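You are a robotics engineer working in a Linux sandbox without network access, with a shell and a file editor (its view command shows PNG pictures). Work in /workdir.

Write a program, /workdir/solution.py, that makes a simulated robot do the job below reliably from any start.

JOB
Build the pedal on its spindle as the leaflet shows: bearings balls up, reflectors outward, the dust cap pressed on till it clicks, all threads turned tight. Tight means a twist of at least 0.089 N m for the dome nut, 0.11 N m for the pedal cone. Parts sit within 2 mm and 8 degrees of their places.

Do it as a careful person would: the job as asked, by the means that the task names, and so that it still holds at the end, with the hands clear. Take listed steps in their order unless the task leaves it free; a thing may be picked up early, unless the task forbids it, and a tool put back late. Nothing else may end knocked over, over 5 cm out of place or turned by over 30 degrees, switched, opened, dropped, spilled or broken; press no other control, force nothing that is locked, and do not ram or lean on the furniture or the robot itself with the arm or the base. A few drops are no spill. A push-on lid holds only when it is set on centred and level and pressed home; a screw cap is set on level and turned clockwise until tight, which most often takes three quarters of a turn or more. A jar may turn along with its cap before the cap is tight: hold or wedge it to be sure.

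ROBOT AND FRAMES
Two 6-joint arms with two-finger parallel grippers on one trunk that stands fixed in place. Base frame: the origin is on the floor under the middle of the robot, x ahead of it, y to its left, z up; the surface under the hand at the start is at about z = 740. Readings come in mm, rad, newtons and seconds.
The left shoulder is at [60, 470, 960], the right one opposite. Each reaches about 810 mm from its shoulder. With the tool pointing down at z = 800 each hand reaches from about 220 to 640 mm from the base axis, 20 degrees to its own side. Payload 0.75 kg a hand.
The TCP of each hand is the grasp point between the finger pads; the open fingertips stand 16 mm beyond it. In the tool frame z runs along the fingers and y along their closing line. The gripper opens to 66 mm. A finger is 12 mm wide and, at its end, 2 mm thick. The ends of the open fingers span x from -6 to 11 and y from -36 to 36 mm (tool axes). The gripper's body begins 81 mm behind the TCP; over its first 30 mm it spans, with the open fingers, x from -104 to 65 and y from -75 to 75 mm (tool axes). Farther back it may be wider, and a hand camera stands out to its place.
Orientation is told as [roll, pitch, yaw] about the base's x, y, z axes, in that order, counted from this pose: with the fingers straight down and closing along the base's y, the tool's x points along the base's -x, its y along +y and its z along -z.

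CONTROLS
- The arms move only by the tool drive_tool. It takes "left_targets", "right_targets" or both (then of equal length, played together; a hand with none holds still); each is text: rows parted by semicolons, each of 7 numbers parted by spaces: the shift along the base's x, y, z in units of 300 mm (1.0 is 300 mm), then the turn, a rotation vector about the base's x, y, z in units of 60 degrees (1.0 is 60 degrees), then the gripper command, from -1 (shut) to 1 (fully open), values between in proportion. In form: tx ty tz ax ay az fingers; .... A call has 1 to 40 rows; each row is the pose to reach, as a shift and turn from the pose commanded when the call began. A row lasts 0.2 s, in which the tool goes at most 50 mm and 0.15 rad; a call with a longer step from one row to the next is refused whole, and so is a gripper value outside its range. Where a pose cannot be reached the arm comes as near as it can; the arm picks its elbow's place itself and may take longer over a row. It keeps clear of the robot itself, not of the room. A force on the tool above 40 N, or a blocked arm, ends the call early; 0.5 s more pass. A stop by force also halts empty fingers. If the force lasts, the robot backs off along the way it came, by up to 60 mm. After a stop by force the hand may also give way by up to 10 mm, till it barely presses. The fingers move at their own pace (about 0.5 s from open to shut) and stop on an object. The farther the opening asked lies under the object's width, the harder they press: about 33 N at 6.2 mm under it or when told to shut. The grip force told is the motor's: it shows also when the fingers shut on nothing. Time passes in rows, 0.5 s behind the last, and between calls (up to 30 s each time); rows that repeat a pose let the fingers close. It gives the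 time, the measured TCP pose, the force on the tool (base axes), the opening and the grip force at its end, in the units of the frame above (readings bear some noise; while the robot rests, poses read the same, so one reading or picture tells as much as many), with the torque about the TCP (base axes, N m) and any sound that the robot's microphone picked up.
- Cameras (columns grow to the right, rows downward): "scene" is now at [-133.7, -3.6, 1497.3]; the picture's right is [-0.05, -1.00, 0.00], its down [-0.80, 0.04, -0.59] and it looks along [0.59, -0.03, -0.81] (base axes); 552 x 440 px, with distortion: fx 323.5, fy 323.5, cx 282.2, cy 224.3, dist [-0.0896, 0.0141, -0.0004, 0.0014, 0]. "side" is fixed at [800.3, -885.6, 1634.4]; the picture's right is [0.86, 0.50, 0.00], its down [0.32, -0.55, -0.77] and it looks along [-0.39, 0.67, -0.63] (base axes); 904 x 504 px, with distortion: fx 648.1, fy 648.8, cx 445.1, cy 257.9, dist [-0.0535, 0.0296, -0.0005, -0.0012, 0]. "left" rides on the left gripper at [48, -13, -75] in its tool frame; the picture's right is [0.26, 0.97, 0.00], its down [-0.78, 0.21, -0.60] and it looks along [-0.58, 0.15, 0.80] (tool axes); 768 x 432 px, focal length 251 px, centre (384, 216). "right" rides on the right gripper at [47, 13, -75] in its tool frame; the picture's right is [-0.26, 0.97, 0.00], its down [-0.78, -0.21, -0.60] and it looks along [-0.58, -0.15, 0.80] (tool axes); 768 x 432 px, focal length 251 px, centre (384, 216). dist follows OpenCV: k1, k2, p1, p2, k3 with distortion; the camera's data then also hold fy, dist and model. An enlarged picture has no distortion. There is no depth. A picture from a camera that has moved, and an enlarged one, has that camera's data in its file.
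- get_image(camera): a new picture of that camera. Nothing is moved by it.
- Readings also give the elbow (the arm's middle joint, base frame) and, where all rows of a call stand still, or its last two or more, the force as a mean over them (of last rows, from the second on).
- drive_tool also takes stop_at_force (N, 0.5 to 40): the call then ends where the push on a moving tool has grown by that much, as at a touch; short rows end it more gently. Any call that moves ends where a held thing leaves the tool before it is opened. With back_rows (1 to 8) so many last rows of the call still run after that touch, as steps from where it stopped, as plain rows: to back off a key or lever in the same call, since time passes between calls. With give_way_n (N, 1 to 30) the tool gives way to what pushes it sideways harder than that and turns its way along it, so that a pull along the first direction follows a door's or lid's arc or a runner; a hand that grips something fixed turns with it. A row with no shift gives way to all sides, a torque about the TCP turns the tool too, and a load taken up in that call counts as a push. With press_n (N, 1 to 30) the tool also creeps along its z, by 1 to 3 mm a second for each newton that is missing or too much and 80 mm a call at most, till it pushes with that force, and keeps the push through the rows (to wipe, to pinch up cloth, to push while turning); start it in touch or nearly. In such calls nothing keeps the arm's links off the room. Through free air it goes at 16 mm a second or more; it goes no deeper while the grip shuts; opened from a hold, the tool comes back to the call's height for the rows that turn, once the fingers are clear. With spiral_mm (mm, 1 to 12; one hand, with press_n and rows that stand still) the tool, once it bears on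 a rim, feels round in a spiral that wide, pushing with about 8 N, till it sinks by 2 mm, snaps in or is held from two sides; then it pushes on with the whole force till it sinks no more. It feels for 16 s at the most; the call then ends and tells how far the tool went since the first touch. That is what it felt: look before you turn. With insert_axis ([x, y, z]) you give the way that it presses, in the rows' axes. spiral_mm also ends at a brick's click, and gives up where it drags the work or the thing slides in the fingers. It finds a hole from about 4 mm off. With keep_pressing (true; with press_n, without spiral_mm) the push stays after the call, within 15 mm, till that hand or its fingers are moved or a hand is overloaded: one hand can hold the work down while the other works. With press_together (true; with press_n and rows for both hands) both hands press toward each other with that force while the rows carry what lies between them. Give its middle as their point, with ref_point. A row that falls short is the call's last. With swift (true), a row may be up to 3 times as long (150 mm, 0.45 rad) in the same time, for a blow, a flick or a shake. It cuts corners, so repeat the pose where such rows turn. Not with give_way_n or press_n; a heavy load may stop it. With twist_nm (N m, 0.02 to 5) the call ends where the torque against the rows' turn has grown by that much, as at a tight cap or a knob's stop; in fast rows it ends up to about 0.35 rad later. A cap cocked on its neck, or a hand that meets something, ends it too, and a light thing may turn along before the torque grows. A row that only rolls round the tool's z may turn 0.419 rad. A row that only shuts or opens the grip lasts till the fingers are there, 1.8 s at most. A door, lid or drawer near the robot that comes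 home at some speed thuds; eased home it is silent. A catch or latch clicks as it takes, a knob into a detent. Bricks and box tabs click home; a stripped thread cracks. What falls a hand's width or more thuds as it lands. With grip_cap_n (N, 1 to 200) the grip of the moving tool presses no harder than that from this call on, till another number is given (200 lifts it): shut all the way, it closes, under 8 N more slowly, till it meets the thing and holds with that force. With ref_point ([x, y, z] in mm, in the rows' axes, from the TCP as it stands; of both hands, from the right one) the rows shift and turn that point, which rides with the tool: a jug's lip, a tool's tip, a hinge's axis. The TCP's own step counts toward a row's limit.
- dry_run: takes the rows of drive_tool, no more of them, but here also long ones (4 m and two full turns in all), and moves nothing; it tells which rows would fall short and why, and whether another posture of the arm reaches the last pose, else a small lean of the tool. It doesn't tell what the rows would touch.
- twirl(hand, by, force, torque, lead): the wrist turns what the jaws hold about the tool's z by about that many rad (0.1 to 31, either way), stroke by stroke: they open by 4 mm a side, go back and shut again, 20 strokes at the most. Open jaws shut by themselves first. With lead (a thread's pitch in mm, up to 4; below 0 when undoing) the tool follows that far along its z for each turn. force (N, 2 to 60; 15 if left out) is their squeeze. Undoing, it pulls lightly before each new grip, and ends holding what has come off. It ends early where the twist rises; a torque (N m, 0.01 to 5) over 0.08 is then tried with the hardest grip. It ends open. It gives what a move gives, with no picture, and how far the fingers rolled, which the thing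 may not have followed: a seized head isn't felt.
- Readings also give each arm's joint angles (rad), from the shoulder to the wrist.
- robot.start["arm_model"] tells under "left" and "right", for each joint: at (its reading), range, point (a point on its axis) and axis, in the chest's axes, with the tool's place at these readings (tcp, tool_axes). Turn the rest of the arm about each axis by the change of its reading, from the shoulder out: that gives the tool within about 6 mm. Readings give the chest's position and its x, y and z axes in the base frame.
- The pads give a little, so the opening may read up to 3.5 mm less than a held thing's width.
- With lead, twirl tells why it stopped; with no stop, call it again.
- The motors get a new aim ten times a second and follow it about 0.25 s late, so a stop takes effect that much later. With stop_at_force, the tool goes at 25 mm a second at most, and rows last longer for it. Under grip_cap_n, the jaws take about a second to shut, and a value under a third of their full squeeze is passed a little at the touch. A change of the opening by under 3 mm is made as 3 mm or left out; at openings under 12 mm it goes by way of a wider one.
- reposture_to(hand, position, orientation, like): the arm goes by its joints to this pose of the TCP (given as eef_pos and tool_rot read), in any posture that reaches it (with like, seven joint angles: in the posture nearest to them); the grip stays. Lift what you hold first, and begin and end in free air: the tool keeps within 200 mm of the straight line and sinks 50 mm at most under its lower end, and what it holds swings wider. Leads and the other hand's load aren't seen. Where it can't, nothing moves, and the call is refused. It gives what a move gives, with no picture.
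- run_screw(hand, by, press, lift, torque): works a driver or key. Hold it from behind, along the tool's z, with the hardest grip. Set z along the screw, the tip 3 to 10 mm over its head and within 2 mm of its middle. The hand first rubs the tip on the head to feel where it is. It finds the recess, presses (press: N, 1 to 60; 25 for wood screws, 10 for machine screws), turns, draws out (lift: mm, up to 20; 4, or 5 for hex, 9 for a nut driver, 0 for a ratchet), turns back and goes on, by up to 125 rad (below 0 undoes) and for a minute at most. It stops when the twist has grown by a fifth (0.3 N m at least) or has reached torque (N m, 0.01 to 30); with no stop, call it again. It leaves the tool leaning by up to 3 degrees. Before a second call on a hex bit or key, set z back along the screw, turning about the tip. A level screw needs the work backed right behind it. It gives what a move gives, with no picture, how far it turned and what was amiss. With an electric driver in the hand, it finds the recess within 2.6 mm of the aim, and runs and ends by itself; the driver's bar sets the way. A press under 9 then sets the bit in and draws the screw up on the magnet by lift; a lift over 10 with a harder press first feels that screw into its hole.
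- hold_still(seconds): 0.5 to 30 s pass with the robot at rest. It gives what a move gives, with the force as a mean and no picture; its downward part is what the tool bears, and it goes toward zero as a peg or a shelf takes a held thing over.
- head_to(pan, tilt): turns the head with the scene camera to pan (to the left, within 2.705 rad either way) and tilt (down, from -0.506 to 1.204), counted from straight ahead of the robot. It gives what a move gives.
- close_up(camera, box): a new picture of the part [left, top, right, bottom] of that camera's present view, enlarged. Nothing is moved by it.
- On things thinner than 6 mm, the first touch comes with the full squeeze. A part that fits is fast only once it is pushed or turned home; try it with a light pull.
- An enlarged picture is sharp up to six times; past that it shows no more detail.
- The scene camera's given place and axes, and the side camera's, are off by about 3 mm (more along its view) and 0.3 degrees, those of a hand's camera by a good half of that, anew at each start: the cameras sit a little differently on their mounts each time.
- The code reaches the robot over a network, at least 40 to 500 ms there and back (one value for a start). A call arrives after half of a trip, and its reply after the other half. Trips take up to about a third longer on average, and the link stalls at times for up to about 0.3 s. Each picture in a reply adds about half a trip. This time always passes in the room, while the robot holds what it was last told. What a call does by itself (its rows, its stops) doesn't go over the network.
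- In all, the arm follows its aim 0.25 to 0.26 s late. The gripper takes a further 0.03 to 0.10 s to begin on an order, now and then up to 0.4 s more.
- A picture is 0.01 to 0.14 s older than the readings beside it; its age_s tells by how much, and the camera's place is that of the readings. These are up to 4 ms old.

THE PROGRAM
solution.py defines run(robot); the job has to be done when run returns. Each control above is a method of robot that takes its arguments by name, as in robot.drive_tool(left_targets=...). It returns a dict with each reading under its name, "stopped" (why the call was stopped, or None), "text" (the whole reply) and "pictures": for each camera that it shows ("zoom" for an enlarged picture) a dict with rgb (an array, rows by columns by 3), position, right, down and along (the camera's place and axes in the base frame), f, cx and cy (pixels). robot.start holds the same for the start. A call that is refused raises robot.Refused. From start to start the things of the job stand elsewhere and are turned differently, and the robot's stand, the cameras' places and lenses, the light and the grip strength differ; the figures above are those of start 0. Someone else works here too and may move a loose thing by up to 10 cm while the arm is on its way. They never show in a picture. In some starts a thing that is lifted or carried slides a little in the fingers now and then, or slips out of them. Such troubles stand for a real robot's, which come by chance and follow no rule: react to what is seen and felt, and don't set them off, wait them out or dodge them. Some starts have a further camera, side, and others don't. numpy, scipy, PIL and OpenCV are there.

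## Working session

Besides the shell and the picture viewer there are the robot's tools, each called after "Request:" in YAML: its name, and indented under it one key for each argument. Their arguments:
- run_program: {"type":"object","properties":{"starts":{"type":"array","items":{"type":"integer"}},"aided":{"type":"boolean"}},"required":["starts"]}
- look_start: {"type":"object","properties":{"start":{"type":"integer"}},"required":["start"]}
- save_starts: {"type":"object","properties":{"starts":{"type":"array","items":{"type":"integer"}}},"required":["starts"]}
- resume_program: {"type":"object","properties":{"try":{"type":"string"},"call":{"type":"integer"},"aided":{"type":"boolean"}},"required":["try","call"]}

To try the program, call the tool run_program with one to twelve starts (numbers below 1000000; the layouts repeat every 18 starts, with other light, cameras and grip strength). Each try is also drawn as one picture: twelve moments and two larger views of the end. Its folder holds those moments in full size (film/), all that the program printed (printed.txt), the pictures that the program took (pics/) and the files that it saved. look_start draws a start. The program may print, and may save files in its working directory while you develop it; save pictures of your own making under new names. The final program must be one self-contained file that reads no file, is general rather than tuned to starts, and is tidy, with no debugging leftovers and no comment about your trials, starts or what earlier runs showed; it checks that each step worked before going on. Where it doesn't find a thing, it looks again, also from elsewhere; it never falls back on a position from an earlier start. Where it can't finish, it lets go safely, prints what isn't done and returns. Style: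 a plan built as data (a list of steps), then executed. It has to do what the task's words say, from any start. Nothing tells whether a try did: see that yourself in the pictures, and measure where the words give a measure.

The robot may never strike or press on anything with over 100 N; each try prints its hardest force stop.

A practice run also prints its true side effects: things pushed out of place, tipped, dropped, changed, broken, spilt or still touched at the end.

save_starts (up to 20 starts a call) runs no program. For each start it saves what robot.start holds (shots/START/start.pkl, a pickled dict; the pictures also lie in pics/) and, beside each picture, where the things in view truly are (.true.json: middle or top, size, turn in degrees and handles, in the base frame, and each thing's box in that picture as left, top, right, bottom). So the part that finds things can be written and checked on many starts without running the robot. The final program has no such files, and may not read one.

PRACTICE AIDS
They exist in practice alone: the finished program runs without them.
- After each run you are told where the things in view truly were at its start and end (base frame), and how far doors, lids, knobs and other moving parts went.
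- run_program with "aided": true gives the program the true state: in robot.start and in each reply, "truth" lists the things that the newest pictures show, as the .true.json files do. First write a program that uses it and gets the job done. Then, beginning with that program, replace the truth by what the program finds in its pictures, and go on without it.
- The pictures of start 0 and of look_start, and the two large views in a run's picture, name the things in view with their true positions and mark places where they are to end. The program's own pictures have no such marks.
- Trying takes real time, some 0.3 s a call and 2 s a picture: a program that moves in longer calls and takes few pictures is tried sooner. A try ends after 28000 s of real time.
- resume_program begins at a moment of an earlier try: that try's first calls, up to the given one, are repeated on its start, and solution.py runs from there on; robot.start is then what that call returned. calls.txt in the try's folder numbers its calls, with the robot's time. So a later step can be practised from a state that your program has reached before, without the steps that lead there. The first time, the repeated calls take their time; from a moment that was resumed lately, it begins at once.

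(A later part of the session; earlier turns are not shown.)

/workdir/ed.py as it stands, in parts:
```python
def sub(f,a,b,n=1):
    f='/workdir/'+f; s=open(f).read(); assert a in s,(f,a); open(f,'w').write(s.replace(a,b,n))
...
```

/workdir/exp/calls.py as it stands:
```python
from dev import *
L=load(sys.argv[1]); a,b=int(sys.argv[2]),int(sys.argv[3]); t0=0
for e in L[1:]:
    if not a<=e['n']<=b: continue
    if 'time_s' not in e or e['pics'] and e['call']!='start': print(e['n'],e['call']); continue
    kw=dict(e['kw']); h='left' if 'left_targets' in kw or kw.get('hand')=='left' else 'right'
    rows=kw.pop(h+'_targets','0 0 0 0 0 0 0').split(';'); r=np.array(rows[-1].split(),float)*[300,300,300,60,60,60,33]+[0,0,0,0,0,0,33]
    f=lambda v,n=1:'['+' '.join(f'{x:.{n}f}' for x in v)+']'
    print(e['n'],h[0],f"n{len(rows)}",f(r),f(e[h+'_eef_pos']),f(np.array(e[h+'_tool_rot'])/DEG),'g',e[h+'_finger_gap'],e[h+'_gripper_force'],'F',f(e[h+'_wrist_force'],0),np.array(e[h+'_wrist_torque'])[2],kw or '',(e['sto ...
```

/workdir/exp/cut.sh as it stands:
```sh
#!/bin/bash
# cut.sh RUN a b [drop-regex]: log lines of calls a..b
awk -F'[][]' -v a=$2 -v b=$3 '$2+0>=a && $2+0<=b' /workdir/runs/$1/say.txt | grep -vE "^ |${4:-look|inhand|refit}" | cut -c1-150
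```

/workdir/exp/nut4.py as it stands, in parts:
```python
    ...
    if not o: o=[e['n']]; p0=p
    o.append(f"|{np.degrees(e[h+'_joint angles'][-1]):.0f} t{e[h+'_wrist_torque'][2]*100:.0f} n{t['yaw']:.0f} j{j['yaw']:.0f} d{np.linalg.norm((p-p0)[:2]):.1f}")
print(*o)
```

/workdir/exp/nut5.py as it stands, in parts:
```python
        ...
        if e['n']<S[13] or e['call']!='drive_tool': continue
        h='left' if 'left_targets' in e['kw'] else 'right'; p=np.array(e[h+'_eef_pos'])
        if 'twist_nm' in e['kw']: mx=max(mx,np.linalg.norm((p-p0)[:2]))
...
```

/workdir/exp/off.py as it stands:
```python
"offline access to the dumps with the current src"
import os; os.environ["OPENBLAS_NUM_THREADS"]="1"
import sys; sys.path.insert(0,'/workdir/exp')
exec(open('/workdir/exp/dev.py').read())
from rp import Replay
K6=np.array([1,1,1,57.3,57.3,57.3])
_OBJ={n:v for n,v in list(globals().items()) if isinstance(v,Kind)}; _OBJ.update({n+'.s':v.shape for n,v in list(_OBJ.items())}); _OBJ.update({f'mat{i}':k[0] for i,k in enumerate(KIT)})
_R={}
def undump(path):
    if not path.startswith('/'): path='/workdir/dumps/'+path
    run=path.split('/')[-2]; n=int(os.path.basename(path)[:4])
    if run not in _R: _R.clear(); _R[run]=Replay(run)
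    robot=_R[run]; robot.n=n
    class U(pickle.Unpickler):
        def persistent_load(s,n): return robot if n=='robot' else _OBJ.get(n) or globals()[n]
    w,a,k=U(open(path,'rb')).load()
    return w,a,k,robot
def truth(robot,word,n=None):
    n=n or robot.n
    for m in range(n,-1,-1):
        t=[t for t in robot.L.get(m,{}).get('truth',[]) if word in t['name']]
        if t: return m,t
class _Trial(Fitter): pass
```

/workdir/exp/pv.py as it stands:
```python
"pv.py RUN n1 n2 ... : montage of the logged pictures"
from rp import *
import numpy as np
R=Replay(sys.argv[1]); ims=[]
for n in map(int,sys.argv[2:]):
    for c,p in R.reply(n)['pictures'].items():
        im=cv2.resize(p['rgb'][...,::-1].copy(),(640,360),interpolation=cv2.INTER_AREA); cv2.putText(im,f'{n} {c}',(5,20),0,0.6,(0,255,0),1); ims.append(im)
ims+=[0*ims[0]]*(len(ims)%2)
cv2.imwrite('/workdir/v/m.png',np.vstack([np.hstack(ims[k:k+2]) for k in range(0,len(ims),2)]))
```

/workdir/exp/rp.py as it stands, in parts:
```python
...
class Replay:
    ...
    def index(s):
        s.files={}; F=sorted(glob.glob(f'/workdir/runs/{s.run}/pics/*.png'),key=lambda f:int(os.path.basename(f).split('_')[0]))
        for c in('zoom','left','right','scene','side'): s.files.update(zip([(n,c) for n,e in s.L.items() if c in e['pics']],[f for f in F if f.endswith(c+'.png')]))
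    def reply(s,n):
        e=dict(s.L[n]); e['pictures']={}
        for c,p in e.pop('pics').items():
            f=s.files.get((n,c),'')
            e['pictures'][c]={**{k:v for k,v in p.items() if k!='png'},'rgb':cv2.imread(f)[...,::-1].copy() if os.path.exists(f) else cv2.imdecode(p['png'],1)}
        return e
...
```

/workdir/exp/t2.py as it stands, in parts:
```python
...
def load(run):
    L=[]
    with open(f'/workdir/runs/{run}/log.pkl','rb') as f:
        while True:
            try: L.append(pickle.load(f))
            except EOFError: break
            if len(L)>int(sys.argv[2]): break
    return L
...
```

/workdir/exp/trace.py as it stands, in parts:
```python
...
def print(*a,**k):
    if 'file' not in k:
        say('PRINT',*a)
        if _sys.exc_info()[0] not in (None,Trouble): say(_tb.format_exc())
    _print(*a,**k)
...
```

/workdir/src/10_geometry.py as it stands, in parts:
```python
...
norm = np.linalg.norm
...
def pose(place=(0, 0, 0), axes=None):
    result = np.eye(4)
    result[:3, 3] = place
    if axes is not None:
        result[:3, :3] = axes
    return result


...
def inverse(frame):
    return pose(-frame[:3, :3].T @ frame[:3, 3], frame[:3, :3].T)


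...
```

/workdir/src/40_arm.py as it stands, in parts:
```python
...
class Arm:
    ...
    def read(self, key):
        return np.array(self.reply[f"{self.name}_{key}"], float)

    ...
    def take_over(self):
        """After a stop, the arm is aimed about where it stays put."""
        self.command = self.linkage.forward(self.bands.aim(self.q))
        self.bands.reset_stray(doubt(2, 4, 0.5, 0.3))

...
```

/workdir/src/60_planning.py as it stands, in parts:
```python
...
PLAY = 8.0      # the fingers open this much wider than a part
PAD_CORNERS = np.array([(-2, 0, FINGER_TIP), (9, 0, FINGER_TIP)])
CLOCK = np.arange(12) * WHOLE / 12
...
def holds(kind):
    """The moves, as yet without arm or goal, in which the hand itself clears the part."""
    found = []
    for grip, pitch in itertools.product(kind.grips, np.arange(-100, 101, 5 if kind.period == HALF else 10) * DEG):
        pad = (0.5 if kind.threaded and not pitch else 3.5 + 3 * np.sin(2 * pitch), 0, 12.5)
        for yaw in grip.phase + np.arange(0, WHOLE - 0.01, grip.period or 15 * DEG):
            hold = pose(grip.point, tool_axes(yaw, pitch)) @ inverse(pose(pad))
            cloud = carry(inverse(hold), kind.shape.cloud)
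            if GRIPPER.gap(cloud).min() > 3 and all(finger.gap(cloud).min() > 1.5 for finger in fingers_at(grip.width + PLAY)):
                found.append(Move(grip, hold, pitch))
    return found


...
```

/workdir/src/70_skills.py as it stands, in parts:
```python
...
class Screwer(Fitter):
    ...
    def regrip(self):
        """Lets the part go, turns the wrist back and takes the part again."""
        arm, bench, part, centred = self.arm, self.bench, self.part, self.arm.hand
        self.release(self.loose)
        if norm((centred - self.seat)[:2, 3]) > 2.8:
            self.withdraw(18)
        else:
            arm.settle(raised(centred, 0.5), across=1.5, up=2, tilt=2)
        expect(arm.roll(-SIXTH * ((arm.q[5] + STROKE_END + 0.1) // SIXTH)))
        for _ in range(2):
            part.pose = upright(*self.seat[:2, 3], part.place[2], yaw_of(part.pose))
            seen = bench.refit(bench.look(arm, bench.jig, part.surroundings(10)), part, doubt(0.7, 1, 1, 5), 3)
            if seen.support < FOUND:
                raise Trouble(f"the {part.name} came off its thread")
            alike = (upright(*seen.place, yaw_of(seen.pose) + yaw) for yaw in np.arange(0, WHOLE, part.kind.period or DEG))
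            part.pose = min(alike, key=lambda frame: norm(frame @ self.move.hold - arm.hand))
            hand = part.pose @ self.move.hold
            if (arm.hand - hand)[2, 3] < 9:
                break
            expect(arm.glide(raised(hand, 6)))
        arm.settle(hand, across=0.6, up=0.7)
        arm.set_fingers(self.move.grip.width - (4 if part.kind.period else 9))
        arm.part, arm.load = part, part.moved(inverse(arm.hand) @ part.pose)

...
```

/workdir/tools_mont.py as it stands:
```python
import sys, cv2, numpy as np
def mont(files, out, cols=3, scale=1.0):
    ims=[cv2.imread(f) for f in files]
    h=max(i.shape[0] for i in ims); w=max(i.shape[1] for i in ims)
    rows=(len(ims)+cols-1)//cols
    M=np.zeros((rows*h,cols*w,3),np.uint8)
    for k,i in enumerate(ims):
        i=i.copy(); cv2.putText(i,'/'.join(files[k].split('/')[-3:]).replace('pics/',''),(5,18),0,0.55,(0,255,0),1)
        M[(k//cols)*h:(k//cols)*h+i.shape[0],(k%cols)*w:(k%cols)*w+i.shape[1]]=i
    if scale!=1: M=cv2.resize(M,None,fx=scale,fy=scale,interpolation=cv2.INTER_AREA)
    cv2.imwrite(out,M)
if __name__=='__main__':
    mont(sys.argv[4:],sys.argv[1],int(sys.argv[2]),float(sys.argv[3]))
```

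```bash
cd /workdir && cat src/40_arm.py
```

```text
# ---------------------------------------------------------------- the arms

FLANGE = ry(-np.pi / 2) @ TOOL_DOWN
JOINT_LOW = np.array([-2.6, -1.2, 0.62, -1.5, 0.22, -2.85])
JOINT_HIGH = np.array([2.6, 1.16, 2.7, 1.5, 2.1, 2.85])
FULL_OPENING = 66.0
FINGER_TIP = 16.5
GRIPPER = gripper_shape()
COMPLIANCE = 1 / np.array([130e3, 265e3, 230e3, 120e3, 120e3, 15e3])
FINGERS = {side: finger_shape(side) for side in (1, -1)}


class Trouble(Exception):
    """A step did not go as it should."""


def expect(stopped):
    if stopped:
        raise Trouble(stopped)


def fingers_at(opening):
    """Both fingers, in the tool's axes."""
    return [Body(shape, pose((0, side * opening / 2, 0))) for side, shape in FINGERS.items()]


def enlarged(robot, camera, lens, points):
    """An enlarged picture that holds these points, which are given in the camera's axes."""
    pixels = np.clip(lens.project(points), 0, lens.size)
    low, high = pixels.min(0), pixels.max(0)
    half = lens.size * max(1 / 6, *((high - low) / lens.size)) / 2
    middle = np.clip((low + high) / 2, half, lens.size - half)
    box = [int(round(value)) for value in (*(middle - half), *(middle + half))]
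    return Picture(robot.close_up(camera=camera, box=box)["pictures"]["zoom"])


class Linkage:
    """An arm's geometry, and a filter that learns how the real hand strays from the one it reads."""

    # joint offsets, sag under load, twist of the hand, shift of the table, twist at this posture
    SPREAD = np.r_[[0.025] * 6, [0.02] * 4, [1.5] * 3, [0.01] * 3, [6, 6, 3], [0.8] * 3, [0.005] * 3]

    def __init__(self, shoulder):
        self.shoulder = np.array(shoulder, float)
        self.errors = np.zeros(len(self.SPREAD))
        self.doubt = np.diag(self.SPREAD ** 2)
        self.posture = np.zeros(6)

    def forward(self, q):
        upper = rz(q[0]) @ ry(q[1])
        fore = upper @ ry(q[2] - np.pi / 2)
        hand = fore @ rx(q[3]) @ ry(q[4]) @ rx(q[5])
        return pose(self.shoulder + upper @ [60, 0, 300] + 300 * fore[:, 0] + 200 * hand[:, 0], hand @ FLANGE)

    def wrist(self, frame):
        return frame[:3, 3] - 200 * frame[:3, 2] - self.shoulder

    def joints(self, frame):
        wrist, upper = self.wrist(frame), np.hypot(60, 300)
        span, waist = norm(wrist), np.arctan2(wrist[1], wrist[0])
        rise = np.arcsin(wrist[2] / span)
        upper_rise = rise + np.arccos(min(1, (upper ** 2 + span ** 2 - 300 ** 2) / (2 * upper * span)))
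        fore_rise = rise - np.arccos(min(1, (300 ** 2 + span ** 2 - upper ** 2) / (600 * span)))
        lift = np.arctan2(300, 60) - upper_rise
        m = (rz(waist) @ ry(-fore_rise)).T @ frame[:3, :3] @ FLANGE.T
        return np.array([waist, lift, np.pi / 2 - fore_rise - lift, np.arctan2(m[1, 0], -m[2, 0]),
                         np.arccos(np.clip(m[0, 0], -1, 1)), np.arctan2(m[0, 1], m[0, 2])])

    def jacobian(self, q, point=(0, 0, 0)):
        """The twist of a point of the hand for each joint's turn."""
        upper = rz(q[0]) @ ry(q[1])
        fore = upper @ ry(q[2] - np.pi / 2)
        hand, elbow = self.forward(q), self.shoulder + upper @ [60, 0, 300]
        axes = np.array([UP, upper[:, 1], upper[:, 1], fore[:, 0], fore @ rx(q[3])[:, 1], hand[:3, 2]])
        pivots = np.array([self.shoulder] * 2 + [elbow] + [elbow + 300 * fore[:, 0]] * 3)
        return np.c_[np.cross(axes, carry(hand, point) - pivots), axes].T

    def loads(self, q):
        """How hard gravity pulls at each joint, from about -1 to 1."""
        return -self.jacobian(q, (0, 0, -100))[2] / [500, 500, 300, 100, 100, 100]

    def real(self, told, errors=None):
        e = self.errors if errors is None else errors
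        q = self.joints(told)
        bent = self.forward(q + e[:6] + np.r_[0, e[6:10], 0] * self.loads(q)) @ inverse(self.forward(q)) @ told
        return nudged(shifted(bent @ nudged(np.eye(4), e[10:16]), e[16:19]), e[19:])

    def to_tell(self, real):
        told = real
        for _ in range(4):
            told = nudged(told, difference(real, self.real(told)))
        return told

    def _rates(self, told):
        here = self.real(told)
        return np.array([difference(self.real(told, self.errors + step), here) for step in np.diag(self.SPREAD / 100)]).T * 100 / self.SPREAD

    def foresee(self, told):
        """The real pose, and its covariance, after the arm has come to this reading."""
        q = self.joints(told)
        kept = np.r_[np.ones(19), np.full(6, np.exp(-0.05 - norm(q - self.posture)))]
        self.errors, self.posture = self.errors * kept, q
        self.doubt = self.doubt * np.outer(kept, kept) + np.diag((1 - kept ** 2) * self.SPREAD ** 2)
        rates = self._rates(told)
        return self.real(told), rates @ self.doubt @ rates.T

    def learn(self, told, real, covariance):
        before = self.errors
        for _ in range(2):
            rates = self._rates(told)
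            gain = self.doubt @ rates.T @ np.linalg.inv(rates @ self.doubt @ rates.T + covariance)
            self.errors = before + gain @ (difference(real, self.real(told)) + rates @ (self.errors - before))
        self.doubt = self.doubt - gain @ rates @ self.doubt

    def strain(self, real):
        """A cost that grows as the wrist straightens or the joints near their limits, and is infinite past them."""
        q = self.joints(real) - self.errors[:6]
        margins = np.minimum(q - JOINT_LOW, JOINT_HIGH - q)
        if margins.min() <= 0:
            return np.inf
        return np.exp(-margins / 0.12).sum() + 2 * np.exp(-(q[4] / 0.4) ** 2) + 0.06 * q[5] ** 2

    def eased(self, told, limit=590.0):
        """The pose, leant about the fingers as far as the arm needs to reach it."""
        for _ in range(40):
            wrist = self.wrist(told)
            if norm(wrist) <= limit + 0.5:
                break
            told = nudged(told, np.r_[0, 0, 0, unit(np.cross(told[:3, 2], wrist)) * min(0.1, (norm(wrist) - limit) / 200)])
        return told


class Bands:
    """Each joint sticks within a band about its aim. A filter learns where the bands lie."""

    # a stray of the commanded pose, the bands' middles, their half widths
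    SPREAD = np.r_[np.zeros(6), np.array([1, 8, 5, 2, 3, 1, 0.6, 4, 2.5, 1.2, 1.2, 0.8]) / 1000]

    def __init__(self, linkage):
        self.linkage = linkage
        self.errors, self.doubt = np.zeros(12), np.diag(self.SPREAD ** 2)

    def aim(self, q, ways=0):
        """Where to aim joints that are to come to q in these directions, or to stay there."""
        loads = self.linkage.loads(q)
        middle = loads * [0, 0.03, 0.006, 0.004, 0.004, 0] + self.errors[:6]
        half = [0.0024, 0.004, 0.006, 0.003, 0.0045, 0.0035] + abs(loads) * [0, 0.016, 0, 0, 0, 0] + self.errors[6:]
        return q - middle + ways * half

    def reset_stray(self, spread):
        self.doubt = block_diag(spread, self.doubt[6:, 6:])

    def learn(self, before, wanted, reached, ways):
        """Learns from a move through free air, and tells by which twist the commanded pose was off."""
        self.doubt += np.diag(self.SPREAD ** 2) * (0.004 + 0.2 * min(1, norm(wanted - before)))
        back, driven = np.linalg.pinv(self.linkage.jacobian(wanted)), abs(ways) == 1
        scatter = back @ doubt(0.35, 0.35, 0.09, 0.09) @ back.T + np.diag(self.SPREAD[6:12] / 3) ** 2
        miss = reached - wanted - 0.7 * np.sqrt(np.diag(scatter)) * ways * (ways * (reached - before) < 0.0005)
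        rates = np.c_[back, np.eye(6), -np.diag(ways)][driven]
        expected = rates @ self.doubt @ rates.T + scatter[driven][:, driven]
        gain, limit = self.doubt @ rates.T @ np.linalg.inv(expected), 3 * np.sqrt(np.diag(expected))
        step = gain @ np.clip(miss[driven], -limit, limit)
        self.errors = np.clip(self.errors + step[6:], -3.5 * self.SPREAD[6:], 3.5 * self.SPREAD[6:])
        self.doubt -= gain @ rates @ self.doubt
        return step[:6]


class Arm:
    """Moves one arm, allowing for its sag and friction."""

    def __init__(self, robot, name):
        self.robot, self.name, self.side = robot, name, 1 if name == "left" else -1
        self.linkage = Linkage((60, 470 * self.side, 960))
        self.sounds = ""
        self.note(robot.start)
        self.command = self.told
        self.lens = Picture(robot.start["pictures"][name])
        self.mount = self.told_mount = inverse(self.told) @ self.lens.told
        self.opening = FULL_OPENING
        self.bands = Bands(self.linkage)
        self.part = self.load = None        # what it holds, and its shape in the tool's axes
        self.home = pose((300, 480 * self.side, 1010), TOOL_DOWN)

    def read(self, key):
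        return np.array(self.reply[f"{self.name}_{key}"], float)

    def note(self, reply):
        self.reply = reply
        self.sounds += str(reply.get("heard") or "")
        self.told = pose(self.read("eef_pos"), Rotation.from_euler("xyz", self.read("tool_rot")).as_matrix() @ TOOL_DOWN)

    @property
    def q(self):
        return self.linkage.joints(self.told)

    @property
    def hand(self):
        return self.linkage.real(self.told)

    @property
    def gap(self):
        return float(self.read("finger_gap"))

    @property
    def twist(self):
        """The torque with which the wrist turns clockwise."""
        return -self.read("wrist_torque") @ self.told[:3, 2]

    def go_home(self):
        self.command = self.home
        self.bands.reset_stray(doubt(0, 0, 0, 0))
        self.note(self.robot.reposture_to(hand=self.name, position=list(self.home[:3, 3]), orientation=[0, 0, 0]))

    def take_over(self):
        """After a stop, the arm is aimed about where it stays put."""
        self.command = self.linkage.forward(self.bands.aim(self.q))
        self.bands.reset_stray(doubt(2, 4, 0.5, 0.3))

    def drive(self, frames, opening=None, turn=0.147, **options):
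        """Commands these poses in turn, then the opening. Tells why the arm stopped early, if it did."""
        dense, last = [], self.command
        for frame in frames:
            step = difference(frame, last)
            count = int(max(norm(step[:3]) / 49, norm(step[3:]) / turn)) + 1
            dense += [(nudged(last, step * (k + 1) / count), self.opening) for k in range(count)]
            last = frame
        if opening is not None:
            self.opening = float(np.clip(opening, 0, FULL_OPENING))
            dense.append((dense[-1][0], self.opening))
        for first in range(0, len(dense), 40):
            chunk = dense[first:first + 40]
            rows = [[*difference(frame, self.command) / np.repeat([300, 60 * DEG], 3), 2 * gap / FULL_OPENING - 1] for frame, gap in chunk]
            text = "; ".join(" ".join(f"{value:.6f}" for value in row) for row in rows)
            self.note(self.robot.drive_tool(**{f"{self.name}_targets": text}, **options))
            self.command = chunk[-1][0]
            if self.reply["stopped"]:
                self.take_over()
                return self.reply["stopped"]
        return None

    def follow(self, path, free=True, push=(0, 0, 0), **options):
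        """Takes the joints along the path, against a push in N; free tells that nothing is touched on the way."""
        path = np.vstack([self.q, path])
        ways = np.clip(np.diff(path, axis=0) / 0.0003, -1, 1)
        if len(path) > 2:
            ways = np.vstack([0.8 * ways[0], ways])
        aims = [self.bands.aim(q, way) + COMPLIANCE * (np.array(push) @ self.linkage.jacobian(q, (0, 0, FINGER_TIP))[:3])
                for q, way in zip(path[-len(ways):], ways)]
        stopped = self.drive([self.linkage.forward(q) for q in aims], **options)
        if free and not stopped:
            self.command = nudged(self.command, self.bands.learn(path[0], path[-1], self.q, ways[-1]))
        return stopped

    def route(self, *goals):
        """The joints' path for a quick move by way of these poses."""
        linkage, path = self.linkage, [self.q]
        for goal in goals:
            start, end = path[-1], linkage.joints(linkage.eased(linkage.to_tell(linkage.eased(goal, 594)), 596))
            frames = linkage.forward(start), linkage.forward(end)
            count = int(max(norm(frames[1][:3, 3] - frames[0][:3, 3]) / 32, max(abs(end - start)) / 0.13)) + 1
            for share in np.arange(1, count + 1) / count:
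                frame = linkage.forward(start + share * (end - start))
                frame[:3, 3] = frames[0][:3, 3] + share * (frames[1][:3, 3] - frames[0][:3, 3])
                path.append(linkage.joints(linkage.eased(frame, 596)))
        path.insert(-1, 0.2 * path[-2] + 0.8 * path[-1])
        return path[1:]

    def glide(self, goal, pace=5.0, **options):
        """A slow, straight move; the pace is in mm a row."""
        start = self.hand
        way = difference(goal, start)
        count = int(max(norm(way[:3]), 150 * norm(way[3:])) / pace) + 1
        frames = [nudged(start, way * (k + 1) / count) for k in range(count)]
        return self.follow([self.linkage.joints(self.linkage.eased(self.linkage.to_tell(frame), 597)) for frame in frames], **options)

    def miss(self, goal, point):
        """The twist about a point of the hand that would bring the hand to the goal."""
        return difference(goal @ pose(point), self.hand @ pose(point))

    def trim(self, wanted, rates):
        """One small step with as few joints as will do, since each that moves adds its own scatter."""
        steps = []
        for count in range(1, 7):
            for chosen in map(list, itertools.combinations(range(6), count)):
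                step = np.zeros(6)
                step[chosen] = np.linalg.lstsq(rates[:, chosen], wanted, rcond=None)[0]
                steps.append((np.sum((rates @ step - wanted) ** 2) + 0.35 * (count + (2 in chosen)), step))
        return self.follow([self.q + min(steps, key=lambda option: option[0])[1]])

    def settle(self, goal, point=(0, 0, FINGER_TIP), across=0.6, up=0.8, tilt=0.9, tries=14):
        """Steps until a point of the hand is where the goal puts it; up counts along the shoulder's swing.

        Tells whether it was there from the first.
        """
        scale = np.diag(1 / np.array([across, across, up, tilt * DEG, tilt * DEG, 0.7 * DEG]))
        swing = self.linkage.jacobian(self.q, point)[:3, 1]
        scale[:2, 2] = -swing[:2] / swing[2] / across
        places = []
        for attempt in range(tries):
            shares = scale @ self.miss(goal, point)
            if max(norm(shares[:2]), abs(shares[2]), norm(shares[3:])) < 1 + 0.05 * attempt:
                return attempt == 0
            places.append(self.told[:3, 3])
            if attempt > 4 and np.ptp(places[-6:], axis=0).max() < 0.4:
                break
            expect(self.trim(shares, scale @ self.linkage.jacobian(self.q, point)))
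        return False

    def swung_up(self, hand, point, height):
        """The hand's pose when the shoulder alone has raised a point of it by this height."""
        q = self.linkage.joints(hand)
        q[1] += height / self.linkage.jacobian(q, point)[2, 1]
        return self.linkage.forward(q)

    def dip(self, point, depth):
        """Lowers a point of the hand by the shoulder alone, which keeps it best on its line. If held up, it pushes lightly."""
        level = carry(self.told, point)[2] - depth
        for more in (0.5, 3.0):
            left = carry(self.told, point)[2] - level
            if left > 1.5:
                expect(self.follow([self.linkage.joints(self.swung_up(self.told, point, -(left + more) * k / 3)) for k in (1, 2, 3)], free=False))

    def roll(self, angle, pace=0.4, sink=0.0, **options):
        """Turns the wrist alone, clockwise, by so many rad a row; the hand may sink as it turns."""
        count = int(abs(angle) / pace) + 1
        frames = [self.command @ pose((0, 0, share * sink), rz(share * angle)) for share in np.arange(1, count + 1) / count]
        return self.drive(frames, turn=pace, **options)

    def set_fingers(self, opening, bearing=0.0):
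        """Relaxes the joints first, or the fingers' jolt would set them sliding. The hand may bear down with so many N."""
        for _ in range(3):
            if not self.follow([self.q], free=False, push=-bearing * UP, opening=opening):
                return

    def picture(self, points=None):
        """A picture from the hand's camera, enlarged on these points if any are given."""
        if points is None:
            picture = Picture(self.robot.get_image(camera=self.name)["pictures"][self.name])
        else:
            picture = enlarged(self.robot, self.name, self.lens, carry(inverse(self.hand @ self.mount), points))
        told = picture.told @ inverse(self.told_mount)
        if norm(difference(told, self.told) * [1, 1, 1, 100, 100, 100]) > 0.7:
            self.told = told
        return picture

    def sight(self, pictures):
        """The hand camera's pictures, from where it is thought to be."""
        hand, covariance = self.linkage.foresee(self.told)
        riders = [body.moved(inverse(self.mount) @ body.pose) for body in fingers_at(self.gap) + [self.load] if body]
        return Sight(pictures, hand @ self.mount, doubt_at(covariance, hand[:3, :3] @ self.mount[:3, 3]), riders)

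    def align_camera(self):
        """Finds by the fingers' edges how the camera sits on the hand."""
        picture = self.picture(carry(self.hand, [(0, side * (self.gap / 2 + 17), 0) for side in FINGERS]))
        view = self.told_mount[:3, 2]
        spread = doubt(1.1, 1.1, 0.1, 0.1) + block_diag(6 * np.outer(view, view), np.zeros((3, 3)))
        sight = Sight([picture], self.told_mount, spread)
        if settle_on(sight, fingers_at(self.gap), sight) > 0.7:
            self.mount = sight.pose
```

```bash
cd /workdir && cat > exp/oor.py <<'EOF'
"oor.py NNN..: the replies that tell of rows falling short"
import sys,glob,pickle,re,collections,numpy as np
np.set_printoptions(suppress=True,linewidth=200,precision=2)
odd=collections.Counter()
for pre in sys.argv[1:]:
  for d in sorted(glob.glob(f'/workdir/runs/{pre}*')):
    f=open(d+'/log.pkl','rb'); last=-99; 
    while True:
        try: e=pickle.load(f)
        except Exception: break
        for l in e['text'].split('\n'):
            if l.startswith(('left ','right ')) and 'joints allow' not in l:
                odd[re.sub(r'[-\d.]+','#',l)[:150]]+=1
                if 'out of reach' in l:
                    h=l.split()[0]
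                    if e['n']>last+25: print(d[-12:],e['n'],h[0],np.array(e[h+'_joint angles'])[[0,1,3,4,5,6]],np.round(e[h+'_eef_pos']),l[l.index('(')+1:][:75])
                    last=e['n']
for k,v in odd.most_common():
    if 'out of reach' not in k: print(v,k)
EOF
python3 exp/oor.py 039 041 042 043 | cut -c1-190 | head -60
```

```text
/041_start66 205 r [ 1.1   0.37  1.94 -0.02  0.04 -0.01] [299.  -1. 873.] row 1: the arm can't take that pose from this posture; short by 20.0 mm and
/041_start70 1066 r [ 1.02  0.69  1.13  0.03  1.28 -3.04] [337. -11. 881.] row 5: joint 6 at its end (1 is at the shoulder); short by 1.0 mm and 0.07 
043_start105 670 l [ 0.19 -0.04  2.7  -0.12  0.5  -1.14] [245. 446. 798.] row 6: the arm would meet the robot's body; short by 6.0 mm and 0.0 rad)
043_start105 715 l [ 0.2  -0.14  2.69 -0.09  0.65 -1.18] [231. 445. 817.] row 2: the arm would meet the robot's body; short by 7.0 mm and 0.0 rad)
/043_start99 1693 r [ 1.    0.65  1.18  0.02  1.28 -3.06] [340. -26. 887.] row 4: joint 6 at its end (1 is at the shoulder); short by 3.0 mm and 0.157
/043_start99 2344 r [ 1.    0.64  1.2   0.01  1.25 -3.05] [341. -27. 882.] row 4: joint 6 at its end (1 is at the shoulder); short by 2.0 mm and 0.122
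/043_start99 2379 r [ 1.01  0.64  1.17 -0.    1.29 -3.06] [341. -26. 892.] row 32: joint 6 at its end (1 is at the shoulder); short by 2.0 mm and 0.07
```

```bash
cd /workdir && python3 - <<'EOF'
import sys; sys.argv=['x']
exec(open('/workdir/exp/off.py').read())
for run,ns in (('043_start105',(670,715,732)),('043_start99',(1693,2344,2379))):
    r=Replay(run)
    for n in ns:
        e=r.L[n]; print(n,[l[:130] for l in e['text'].split('\n') if 'out of reach' in l],[v.count(';')+1 for k,v in e['kw'].items() if 'targets' in k])
print([k for k in e if k not in r.L[n-1]], r.L[0]['arm_model']['left']['range'])
EOF
exp/cut.sh 043_start99 1686 1700 "bands|look" | cut -c1-170; cd exp; python3 calls.py 043_start99 1688 1696 | cut -c1-160
```

```text
670 ["left hand out of reach, approached as far as the arm can: row 6 (row 6: the arm would meet the robot's body; short by 6.0 mm and 0"] [6]
715 ["left hand out of reach, approached as far as the arm can: row 2 (row 2: the arm would meet the robot's body; short by 7.0 mm and 0"] [5]
732 ["left hand out of reach, approached as far as the arm can: row 3 (row 3: the arm would meet the robot's body; short by 7.0 mm and 0"] [6]
1693 ['right hand out of reach, approached as far as the arm can: row 4 (row 4: joint 6 at its end (1 is at the shoulder); short by 3.0 m'] [6]
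2344 ['right hand out of reach, approached as far as the arm can: row 4 (row 4: joint 6 at its end (1 is at the shoulder); short by 2.0 m'] [5]
2379 ['right hand out of reach, approached as far as the arm can: row 32 (row 32: joint 6 at its end (1 is at the shoulder); short by 2.0'] [38]
['time_s', 'left_eef_pos', 'left_tool_rot', 'left_wrist_force', 'left_wrist_torque', 'left_finger_gap', 'left_gripper_force', 'left_joint angles', 'left_elbow', 'right_eef_pos', 'right_tool_rot', 'right_wrist_force', 'right_wrist_torque', 'right_finger_gap', 'right_gripper_force', 'right_joint angles', 'right_elbow', 'right hand out of reach, approached as far as the arm can', "right joints allow a turn about the tool's z of", 'chest position', 'chest axes', 'head pan, tilt'] [[-3.05433, 3.05433], [-1.81514, 1.22173], [0.0, 0.0], [0.03491, 3.10669], [-3.05433, 3.05433], [-1.8326, 2.19911], [-3.05433, 3.05433]]
[1686]   fingers 12.4 -> 19.5 32.8N [-0.3 0.4 0.7 -0.0 -0.0 -0.0]
[1687]   fingers 12.4 -> 19.5 33.2N [-0.1 -0.0 0.0 0.0 -0.0 0.0]
[1688]   roll 5.08 q6 2.589 tw 0.01 19.5 
[1688]   stroke False turns 1.59 [-0.0 0.2 2.8] TRUE [0 0 127] tilt 0 yaw -85
[1689]   fingers 26.9 -> 26.5 0.0N [0.0 -0.1 0.1 -0.0 -0.0 -0.4]
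[1689]   settle 0 [-0.0 0.1 0.4 0.0 0.0 0.4]
[1690]   roll -5.24 q6 -2.631 tw 0.00 26.5 
[1692]   refit cone 0.76 [-0.1 -0.0 0.2 0.1 0.2 -0.0]
1688 r n17 [0.0 0.0 -0.8 -1.2 -2.6 68.7 12.4] [341.9 -27.2 886.7] [0.8 1.4 -90.8] g 19.5 33.1 F [5 8 7] 0.01 {'twist_nm': 0.07} 
1689 r n2 [3.7 1.1 8.4 0.8 -0.8 0.5 26.9] [341.9 -27.3 886.8] [0.8 1.4 -91.2] g 26.5 0.0 F [-0 -0 -1] 0.0  
1690 r n14 [0.0 0.0 0.0 1.9 3.1 -59.9 26.9] [342.2 -26.6 888.0] [-0.9 1.5 -151.8] g 26.5 0.0 F [-0 2 -1] 0.0  
1691 get_image
1692 close_up
1693 r n6 [-0.8 -2.8 -12.1 -0.9 0.3 48.2 26.9] [340.1 -26.1 887.2] [-1.1 1.5 -127.7] g 26.5 0.1 F [-2 -2 1] -0.02  
1694 r n1 [0.2 -1.1 -1.9 -0.7 -0.8 0.0 26.9] [341.7 -27.1 887.1] [0.0 1.6 -127.7] g 26.5 0.1 F [-3 -6 -0] 0.0  
1695 r n1 [-0.5 -0.0 -1.2 0.2 0.6 -0.1 26.9] [340.7 -26.3 887.0] [-0.4 1.6 -127.8] g 26.5 0.1 F [-1 1 2] -0.01  
1696 r n1 [-0.2 -0.4 -1.1 -0.1 0.2 -0.0 26.9] [340.2 -26.5 886.8] [-0.5 1.5 -127.8] g 26.5 0.0 F [-5 -9 -0] -0.01  
```

```bash
cd /workdir && grep -a "===== 16" runs/043_start99/say.txt; exp/cut.sh 043_start99 1645 2400 "bands|look|inhand|refit|roll|fingers|glide" | cut -c1-130 | head -70
```

```text
[1646] ===== 16 screw on the cone real 4858 cpu 335
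[1645]   travel [300 -480 1010] miss [-0 -1 -0 0 0 -0] cpu 0.0
[1646] ===== 16 screw on the cone real 4858 cpu 335
[1646] PLAN cone: right w21.4 pitch0 pick lean45 az68 put lean0 az-167 at [347 -28 860] final=True cost 2.6 cpu 0.1
[1648]   travel [425 -494 810] miss [-1 1 0 0 0 -0] cpu 0.0
[1653]   settle 0 [0.2 0.3 -0.9 -0.0 -0.0 -0.4]
[1658]   settle 2 [-0.6 1.0 -0.8 -0.3 -0.1 0.1]
[1664]   travel [344 -28 914] miss [-0 -1 -1 -0 -0 0] cpu 0.0
[1666]   >> off seat [0.0 1.3 32.3 -0.3 0.5 -0.1] gates [8.9] TRUE [0 1 157] tilt 1 yaw 140
[1672]   settle 5 [-0.0 -0.7 0.2 0.2 0.1 0.3]
[1674]   >> off seat [0.3 0.4 11.5 0.1 -0.3 -0.3] gates [8.9] TRUE [0 1 136] tilt 2 yaw 139
[1674]   settle 0 [-0.0 -0.0 0.4 0.2 0.1 0.3]
[1677]   >> off seat [-0.5 -0.2 4.0 -0.5 1.7 -0.3] gates [8.9] TRUE [0 0 129] tilt 0 yaw 139
[1679]   stroke False turns 0.78 [-1.2 2.2 3.2] TRUE [0 0 128] tilt 0 yaw -155
[1680]   settle 0 [0.0 0.2 0.7 0.0 0.0 0.3]
[1685]   settle 2 [-0.6 0.3 -0.6 0.0 0.2 0.1]
[1688]   stroke False turns 1.59 [-0.0 0.2 2.8] TRUE [0 0 127] tilt 0 yaw -85
[1689]   settle 0 [-0.0 0.1 0.4 0.0 0.0 0.4]
[1706]   settle 14 [0.4 0.8 -0.5 0.0 0.2 24.8]
[1708]   stroke False turns 1.66 [-1.5 -0.4 3.2] TRUE [0 0 127] tilt 0 yaw -98
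[1731]   settle 14 [2.9 1.0 -8.5 1.5 -0.6 24.8]
[1751]   settle 11 [1.9 0.6 -9.7 0.7 -0.5 24.8]
[1775]   settle 14 [1.2 0.7 -11.2 1.3 -0.8 24.3]
[1797]   settle 11 [2.0 0.0 -7.2 0.6 -1.5 23.8]
[1821]   settle 14 [0.3 1.3 -10.4 1.2 -0.3 24.4]
[1840]   settle 8 [1.3 0.6 -9.5 0.7 -1.4 24.1]
[1864]   settle 14 [1.7 -0.3 -11.7 0.9 -0.5 24.5]
[1885]   settle 11 [1.2 0.8 -9.5 0.7 -1.1 23.9]
[1909]   settle 13 [2.0 2.0 -8.2 1.7 -0.7 24.5]
[1932]   settle 13 [1.8 1.8 -10.4 1.1 -0.6 24.2]
[1951]   settle 8 [1.3 1.1 -11.2 0.7 -0.5 24.7]
[1974]   settle 12 [0.4 0.5 -12.7 0.6 -0.5 24.4]
[1997]   settle 12 [0.5 1.1 -10.8 0.9 -0.7 24.5]
[2016]   settle 8 [0.5 0.9 -11.6 0.6 -0.3 24.5]
[2038]   settle 11 [1.1 1.1 -10.2 0.7 -0.5 24.6]
[2057]   settle 8 [1.1 0.5 -12.0 0.5 -0.3 24.5]
[2079]   settle 11 [0.9 0.5 -11.5 0.4 -0.7 24.5]
[2103]   settle 13 [1.9 0.9 -8.9 1.3 -1.4 23.8]
[2128]   settle 14 [1.3 0.7 -9.3 1.0 -1.1 24.0]
[2152]   settle 14 [1.2 0.4 -10.9 1.3 -1.0 24.3]
[2171]   settle 8 [2.3 -1.7 -9.9 0.5 -1.3 24.0]
[2195]   settle 14 [0.5 -0.0 -12.3 0.7 -0.6 24.1]
[2219]   settle 13 [2.2 0.1 -9.7 1.3 -1.5 24.1]
[2240]   settle 11 [1.6 1.3 -9.2 1.5 -0.6 24.3]
[2263]   settle 12 [1.2 0.3 -6.6 0.9 -1.3 24.1]
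[2288]   settle 14 [0.8 0.8 -10.9 1.4 -0.7 24.2]
[2289]   NOTE turn_home False turns 1.66 TRUE [0 0 127] tilt 0 yaw -119
[2306]   settle 7 [1.5 0.0 -9.1 0.7 -1.5 24.1]
[2310] RECOVER 1 TRUE [0 0 127] tilt 0 yaw -119
[2312]   travel [300 -480 1010] miss [4 -2 -9 -1 -0 24] cpu 0.0
[2319] TRACK [0 0 0] [0 0 0] [0 0 0] jig at [347 -28] -77 [([344.0, -30.0], -76.0)] [0.21, 0.16, 0.44, 0.32, 0.58, 0.59]
[2321]   travel [344 -29 915] miss [1 2 -3 -0 1 -0] cpu 0.1
[2323]   SEATED 2.2 from 9 cone 0.78 [0.1 -0.1 2.2 0.3 0.9 0.0] TRUE [0 0 127] tilt 0 yaw -119
[2336]   settle 5 [-0.5 0.4 0.9 -0.3 0.3 -0.1]
[2339]   stroke False turns 0.84 [-0.2 1.6 2.1] TRUE [0 0 126] tilt 0 yaw -49
[2340]   settle 0 [-1.0 0.1 1.3 0.0 0.4 0.1]
[2357]   settle 14 [-0.1 -1.2 0.0 -0.7 0.7 14.3]
[2360]   stroke False turns 1.70 [0.3 -0.2 0.7] TRUE [0 0 125] tilt 0 yaw 2
[2375]   settle 14 [0.1 -0.9 0.4 -1.4 0.1 14.5]
[2395]   settle 14 [1.4 -3.1 0.3 -0.4 -0.0 29.7]
[2397] Traceback (most recent call last):
```

```bash
cd /workdir && cat > _e.py <<'EOF'
from ed import *
f='src/40_arm.py'
sub(f,"JOINT_HIGH = np.array([2.6, 1.16, 2.7,","JOINT_HIGH = np.array([2.6, 1.16, 2.63,")
sub(f,'''            if self.reply["stopped"]:
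                self.take_over()
                return self.reply["stopped"]
''','''            stopped = self.reply["stopped"] or next((key for key in self.reply if "out of reach" in key), None)
            if stopped:
                self.take_over()
                return stopped
''')
f='src/60_planning.py'
sub(f,"PAD_CORNERS =","PAD_AXIS = (0.5, 0, 12.5)      # where the pads hold a part that the wrist is to turn\nPAD_CORNERS =")
sub(f,"pad = (0.5 if kind.threaded and not pitch else 3.5 + 3 * np.sin(2 * pitch), 0, 12.5)","pad = PAD_AXIS if kind.threaded and not pitch else (3.5 + 3 * np.sin(2 * pitch), 0, 12.5)")
f='src/70_skills.py'
sub(f,'''        arm, bench, part, centred = self.arm, self.bench, self.part, self.arm.hand
''','''        arm, bench, part, centred = self.arm, self.bench, self.part, self.arm.hand
        hold = pose(self.move.grip.point, self.move.hold[:3, :3]) @ inverse(pose(PAD_AXIS))
''')
sub(f,'''key=lambda frame: norm(frame @ self.move.hold - arm.hand))
            hand = part.pose @ self.move.hold
''','''key=lambda frame: norm((frame @ hold - arm.hand)[:3, :3]))
            hand = part.pose @ hold
''')
EOF
python3 _e.py; grep -a "===== 4\|TROUBLE" runs/043_start93/say.txt | cut -c1-100
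```

```text
[246] ===== 4 fit the studded plate real 361 cpu 31
[301] TROUBLE stopped in row 1 (left hand): the held thing left the tool; the commanded pose is now 
[447] TROUBLE the studded plate was not found
[587] TROUBLE the studded plate was not found
[708] TROUBLE the studded plate was not found
[836] TROUBLE the studded plate was not found
[862] TROUBLE the studded plate is not where it was
[990] TROUBLE the studded plate was not found
```

```bash
cd /workdir && exp/cut.sh 043_start93 246 335 "bands|look|refit" | cut -c1-150 | head -70; cd exp; python3 calls.py 043_start93 292 303 | cut -c1-130; python3 pv.py 043_start93 294 295 297 298 316 317
```

```text
[246] ===== 4 fit the studded plate real 361 cpu 31
[246] PLAN studded plate: left w5.9 pitch-25 pick lean-25 az172 put lean-25 az91 at [339 -1 782] final=True cost 2.8 cpu 0.1
[249]   travel [582 128 872] miss [-0 0 -4 0 0 0] cpu 0.0
[250]   inhand mount 0.95 [2.6 1.1 -2.2 -0.0 0.0 -0.0] at [49.6 -11.7 -78.1]
[252] PLAN studded plate: left w5.9 pitch-25 pick lean-23 az170 put lean-25 az91 at [339 -1 782] final=True cost 2.8 cpu 0.0
[253]   travel [582 129 870] miss [0 -1 1 -0 -0 -0] cpu 0.0
[255] PLAN studded plate: left w5.9 pitch25 pick lean23 az-11 put lean25 az-89 at [339 -1 782] final=True cost 2.8 cpu 0.0
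[256]   travel [589 128 866] miss [1 1 0 0 -0 0] cpu 0.0
[259]   glide [-1.5 1.0 -0.6 0.1 -0.0 -0.2] F [-18 13 2] 14.0
[261]   settle 0 [-1.1 1.3 -2.3 -0.0 0.1 -0.2]
[262]   glide [1.9 -0.1 1.5 -0.1 -0.2 -0.3] F [-19 13 4] 14.0
[268]   settle 4 [-1.1 0.1 -1.1 -0.4 0.3 0.1]
[269]   fingers -3.1 -> 5.0 26.0N [1.3 -0.1 3.9 -0.1 -0.4 -0.0]
[270]   glide [0.7 0.1 2.1 -0.0 0.0 0.3] F [3 -1 -9] 5.0
[271]   inhand studded plate 0.81 [-0.8 0.1 -0.6 -0.1 -0.2 -0.1] at [36.2 -31.9 71.3]
[272]   travel [371 -3 971] miss [-0 -1 2 -0 -0 0] cpu 0.1
[274]   inhand studded plate 0.83 [0.0 0.2 0.0 -0.2 -0.0 0.0] at [36.2 -31.7 71.3]
[274]   >> off seat [0.6 -2.1 109.5 -0.0 -1.5 0.7] gates [87.0, 72.0, 4.7] TRUE [0 3 196] tilt 1 yaw -180
[275]   glide [-0.3 0.3 -0.5 0.1 0.2 -0.3] F [1 -1 4] 5.0
[279]   settle 4 [0.5 0.4 -0.3 -0.2 0.3 -0.1]
[281]   inhand studded plate 0.83 [0.0 0.2 -0.0 -0.2 -0.0 -0.0] at [36.2 -31.6 71.4]
[281]   >> off seat [0.1 -0.1 91.8 0.1 -0.7 -0.1] gates [87.0, 72.0, 4.7] TRUE [0 4 177] tilt 0 yaw 179
[286]   settle 5 [0.9 -0.1 0.2 -0.3 0.0 -0.0]
[288]   inhand studded plate 0.83 [0.0 0.1 -0.1 -0.1 -0.0 -0.0] at [36.3 -31.6 71.4]
[288]   >> off seat [-0.4 0.1 90.4 0.2 -0.3 -0.1] gates [87.0, 72.0, 4.7] TRUE [0 4 175] tilt 0 yaw -180
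[288]   settle 0 [0.8 -0.5 -0.4 -0.4 0.1 0.1]
[292]   inhand studded plate 0.84 [0.7 -1.2 -1.2 1.3 0.4 0.4] at [37.0 -32.8 70.3]
[292]   >> off seat [-0.4 2.2 84.2 1.0 0.5 -1.0] gates [87.0, 72.0, 4.7] TRUE [1 5 169] tilt 2 yaw 179
[293]   glide [-0.4 1.6 -8.8 0.9 0.5 0.2] F [11 -12 2] 5.0
[301]   ! drive_tool stopped in row 1 (left hand): the held thing left the tool; the commanded pose is now the measured one
[301] TROUBLE stopped in row 1 (left hand): the held thing left the tool; the commanded pose is now the measured one
[301] PRINT fit the studded plate: stopped in row 1 (left hand): the held thing left the tool; the commanded pose is now the measured one
[301] RECOVER 1 TRUE [45 296 22] tilt 0 yaw 98
[302]   fingers 13.9 -> 14.0 0.0N [0.1 0.0 -0.5 0.0 0.0 -0.0]
[303]   glide [-0.4 -1.5 1.3 -0.5 -0.2 -0.2] F [11 -15 -2] 14.0
[304]   travel [300 480 1010] miss [1 1 -2 -0 -0 1] cpu 0.0
[308] TRACK [0 0 0] [0 0 0] [0 0 0] jig at [339 -1] -179 [([339.0, -4.0], -179.0)] [0.61, 0.57, 0.57]
[310]   travel [371 -0 970] miss [1 -0 9 -1 -1 -0] cpu 0.0
[312]   SEATED inf from 87 studded plate 0.80 [0.0 0.0 0.0 0.0 0.0 0.0] TRUE [1 16 147] tilt 24 yaw 172
[313]   travel [300 480 1010] miss [-0 1 2 0 -0 0] cpu 0.0
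[315]   match studded plate 0.28 [395 -4 766] tilt 40
[316]   match studded plate 0.26 [393 1 762] tilt 0
[317]   match studded plate 0.29 [251 6 778] tilt 99
[318]   match studded plate 0.31 [274 -52 778] tilt 99
[319]   match studded plate 0.33 [250 13 778] tilt 99
[320]   match studded plate 0.29 [274 -52 778] tilt 99
[321]   match studded plate 0.25 [368 -0 782] tilt 0
[322]   match studded plate 0.27 [332 48 778] tilt 99
[323]   match studded plate 0.29 [657 220 756] tilt 99
[324]   match studded plate 0.32 [658 224 756] tilt 95
[325]   match studded plate 0.30 [215 -472 767] tilt 48
[326]   match studded plate 0.24 [245 -510 769] tilt 47
[327]   match studded plate 0.17 [329 329 796] tilt 108
[328]   match studded plate 0.18 [605 -484 756] tilt 99
[329]   match studded plate 0.16 [333 306 817] tilt 133
[331]   travel [345 -15 938] miss [0 -1 2 -0 -0 0] cpu 0.0
[333]   match studded plate 0.24 [387 -163 780] tilt 42
[334]   travel [293 -16 938] miss [-1 1 1 -0 0 0] cpu 0.0
292 close_up
293 l n3 [-1.1 -2.1 19.9 -3.8 -2.5 0.9 0.0] [372.9 -4.5 947.9] [-0.1 -27.2 -87.5] g 5.0 26.5 F [11 -12 2] -0.13  
294 l n1 [2.9 2.7 -25.3 2.3 1.8 0.2 0.0] [373.7 -3.8 947.3] [-0.2 -27.2 -86.9] g 5.2 25.7 F [2 -3 9] -0.11  
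295 l n1 [-1.4 -0.4 -2.3 0.3 0.0 -0.1 0.0] [375.0 -3.3 946.7] [-0.4 -27.3 -86.7] g 5.2 26.3 F [-3 5 7] 0.09  
296 l n1 [-0.9 -0.2 -2.0 0.4 -0.1 -0.1 0.0] [375.3 -2.9 946.4] [-0.2 -27.2 -86.8] g 5.2 25.6 F [3 -1 11] -0.1  
297 l n1 [-0.8 -0.4 -1.4 -0.2 0.6 0.2 0.0] [375.3 -2.9 946.4] [-0.2 -27.2 -86.8] g 5.2 26.0 F [-3 6 10] -0.03  
298 l n1 [-0.4 -0.0 -1.4 0.2 0.1 -0.1 0.0] [375.7 -2.7 946.1] [-0.4 -27.2 -86.7] g 5.2 26.3 F [-3 7 10] 0.05  
299 l n1 [-0.1 -0.0 -1.4 0.1 0.2 -0.0 0.0] [376.3 -2.6 945.6] [-0.4 -27.2 -86.6] g 5.4 26.2 F [-2 6 11] -0.04  
300 l n1 [-0.2 0.3 -1.3 0.5 -0.5 -0.4 0.0] [376.2 -2.0 940.8] [-0.4 -26.5 -86.8] g 1.8 25.6 F [-4 6 2] 0.08  
301 l n1 [-1.1 -1.1 0.1 -0.1 0.3 0.0 0.0] [372.1 -3.5 930.3] [-1.0 -25.5 -87.0] g 0.0 20.6 F [6 -8 2] -0.13  stopped in row 1 (lef
302 l n2 [0.0 0.0 0.0 0.0 0.0 0.0 13.9] [372.2 -3.5 929.8] [-1.0 -25.5 -87.0] g 14.0 0.0 F [7 -9 2] -0.09  
303 l n5 [-0.8 16.9 35.4 -0.3 -0.5 0.2 13.9] [371.6 10.8 955.1] [-1.2 -25.0 -86.7] g 14.0 0.0 F [11 -15 -2] 0.16  
```

```bash
cd /workdir && exp/cut.sh 043_start93 270 293 "bands|inhand|settle|glide|off seat" | cut -c1-150; ls runs/043_start93/ov | grep -E "^02(7|8|9)"; python3 tools_mont.py v/m.png 2 1 runs/043_start93/ov/0288_w.jpg runs/043_start93/ov/0288_h.jpg runs/043_start93/ov/0292_h.jpg runs/043_start93/ov/0312_r.jpg
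```

```text
[272]   travel [371 -3 971] miss [-0 -1 2 -0 -0 0] cpu 0.1
[274]  look jig 0.62 [-1.8 -2.7 3.0 -0.2 -1.4 0.8]
[281]  look jig 0.79 [0.0 0.4 1.6 0.1 -0.1 -0.1]
[288]  look jig 0.80 [-0.0 0.2 0.7 0.1 -0.0 -0.1]
[292]  look jig 0.63 [-0.7 0.8 -0.7 0.0 -0.2 -0.2]
0271_h.jpg
0274_h.jpg
0274_w.jpg
0281_h.jpg
0281_w.jpg
0288_h.jpg
0288_w.jpg
0292_h.jpg
0292_w.jpg
```

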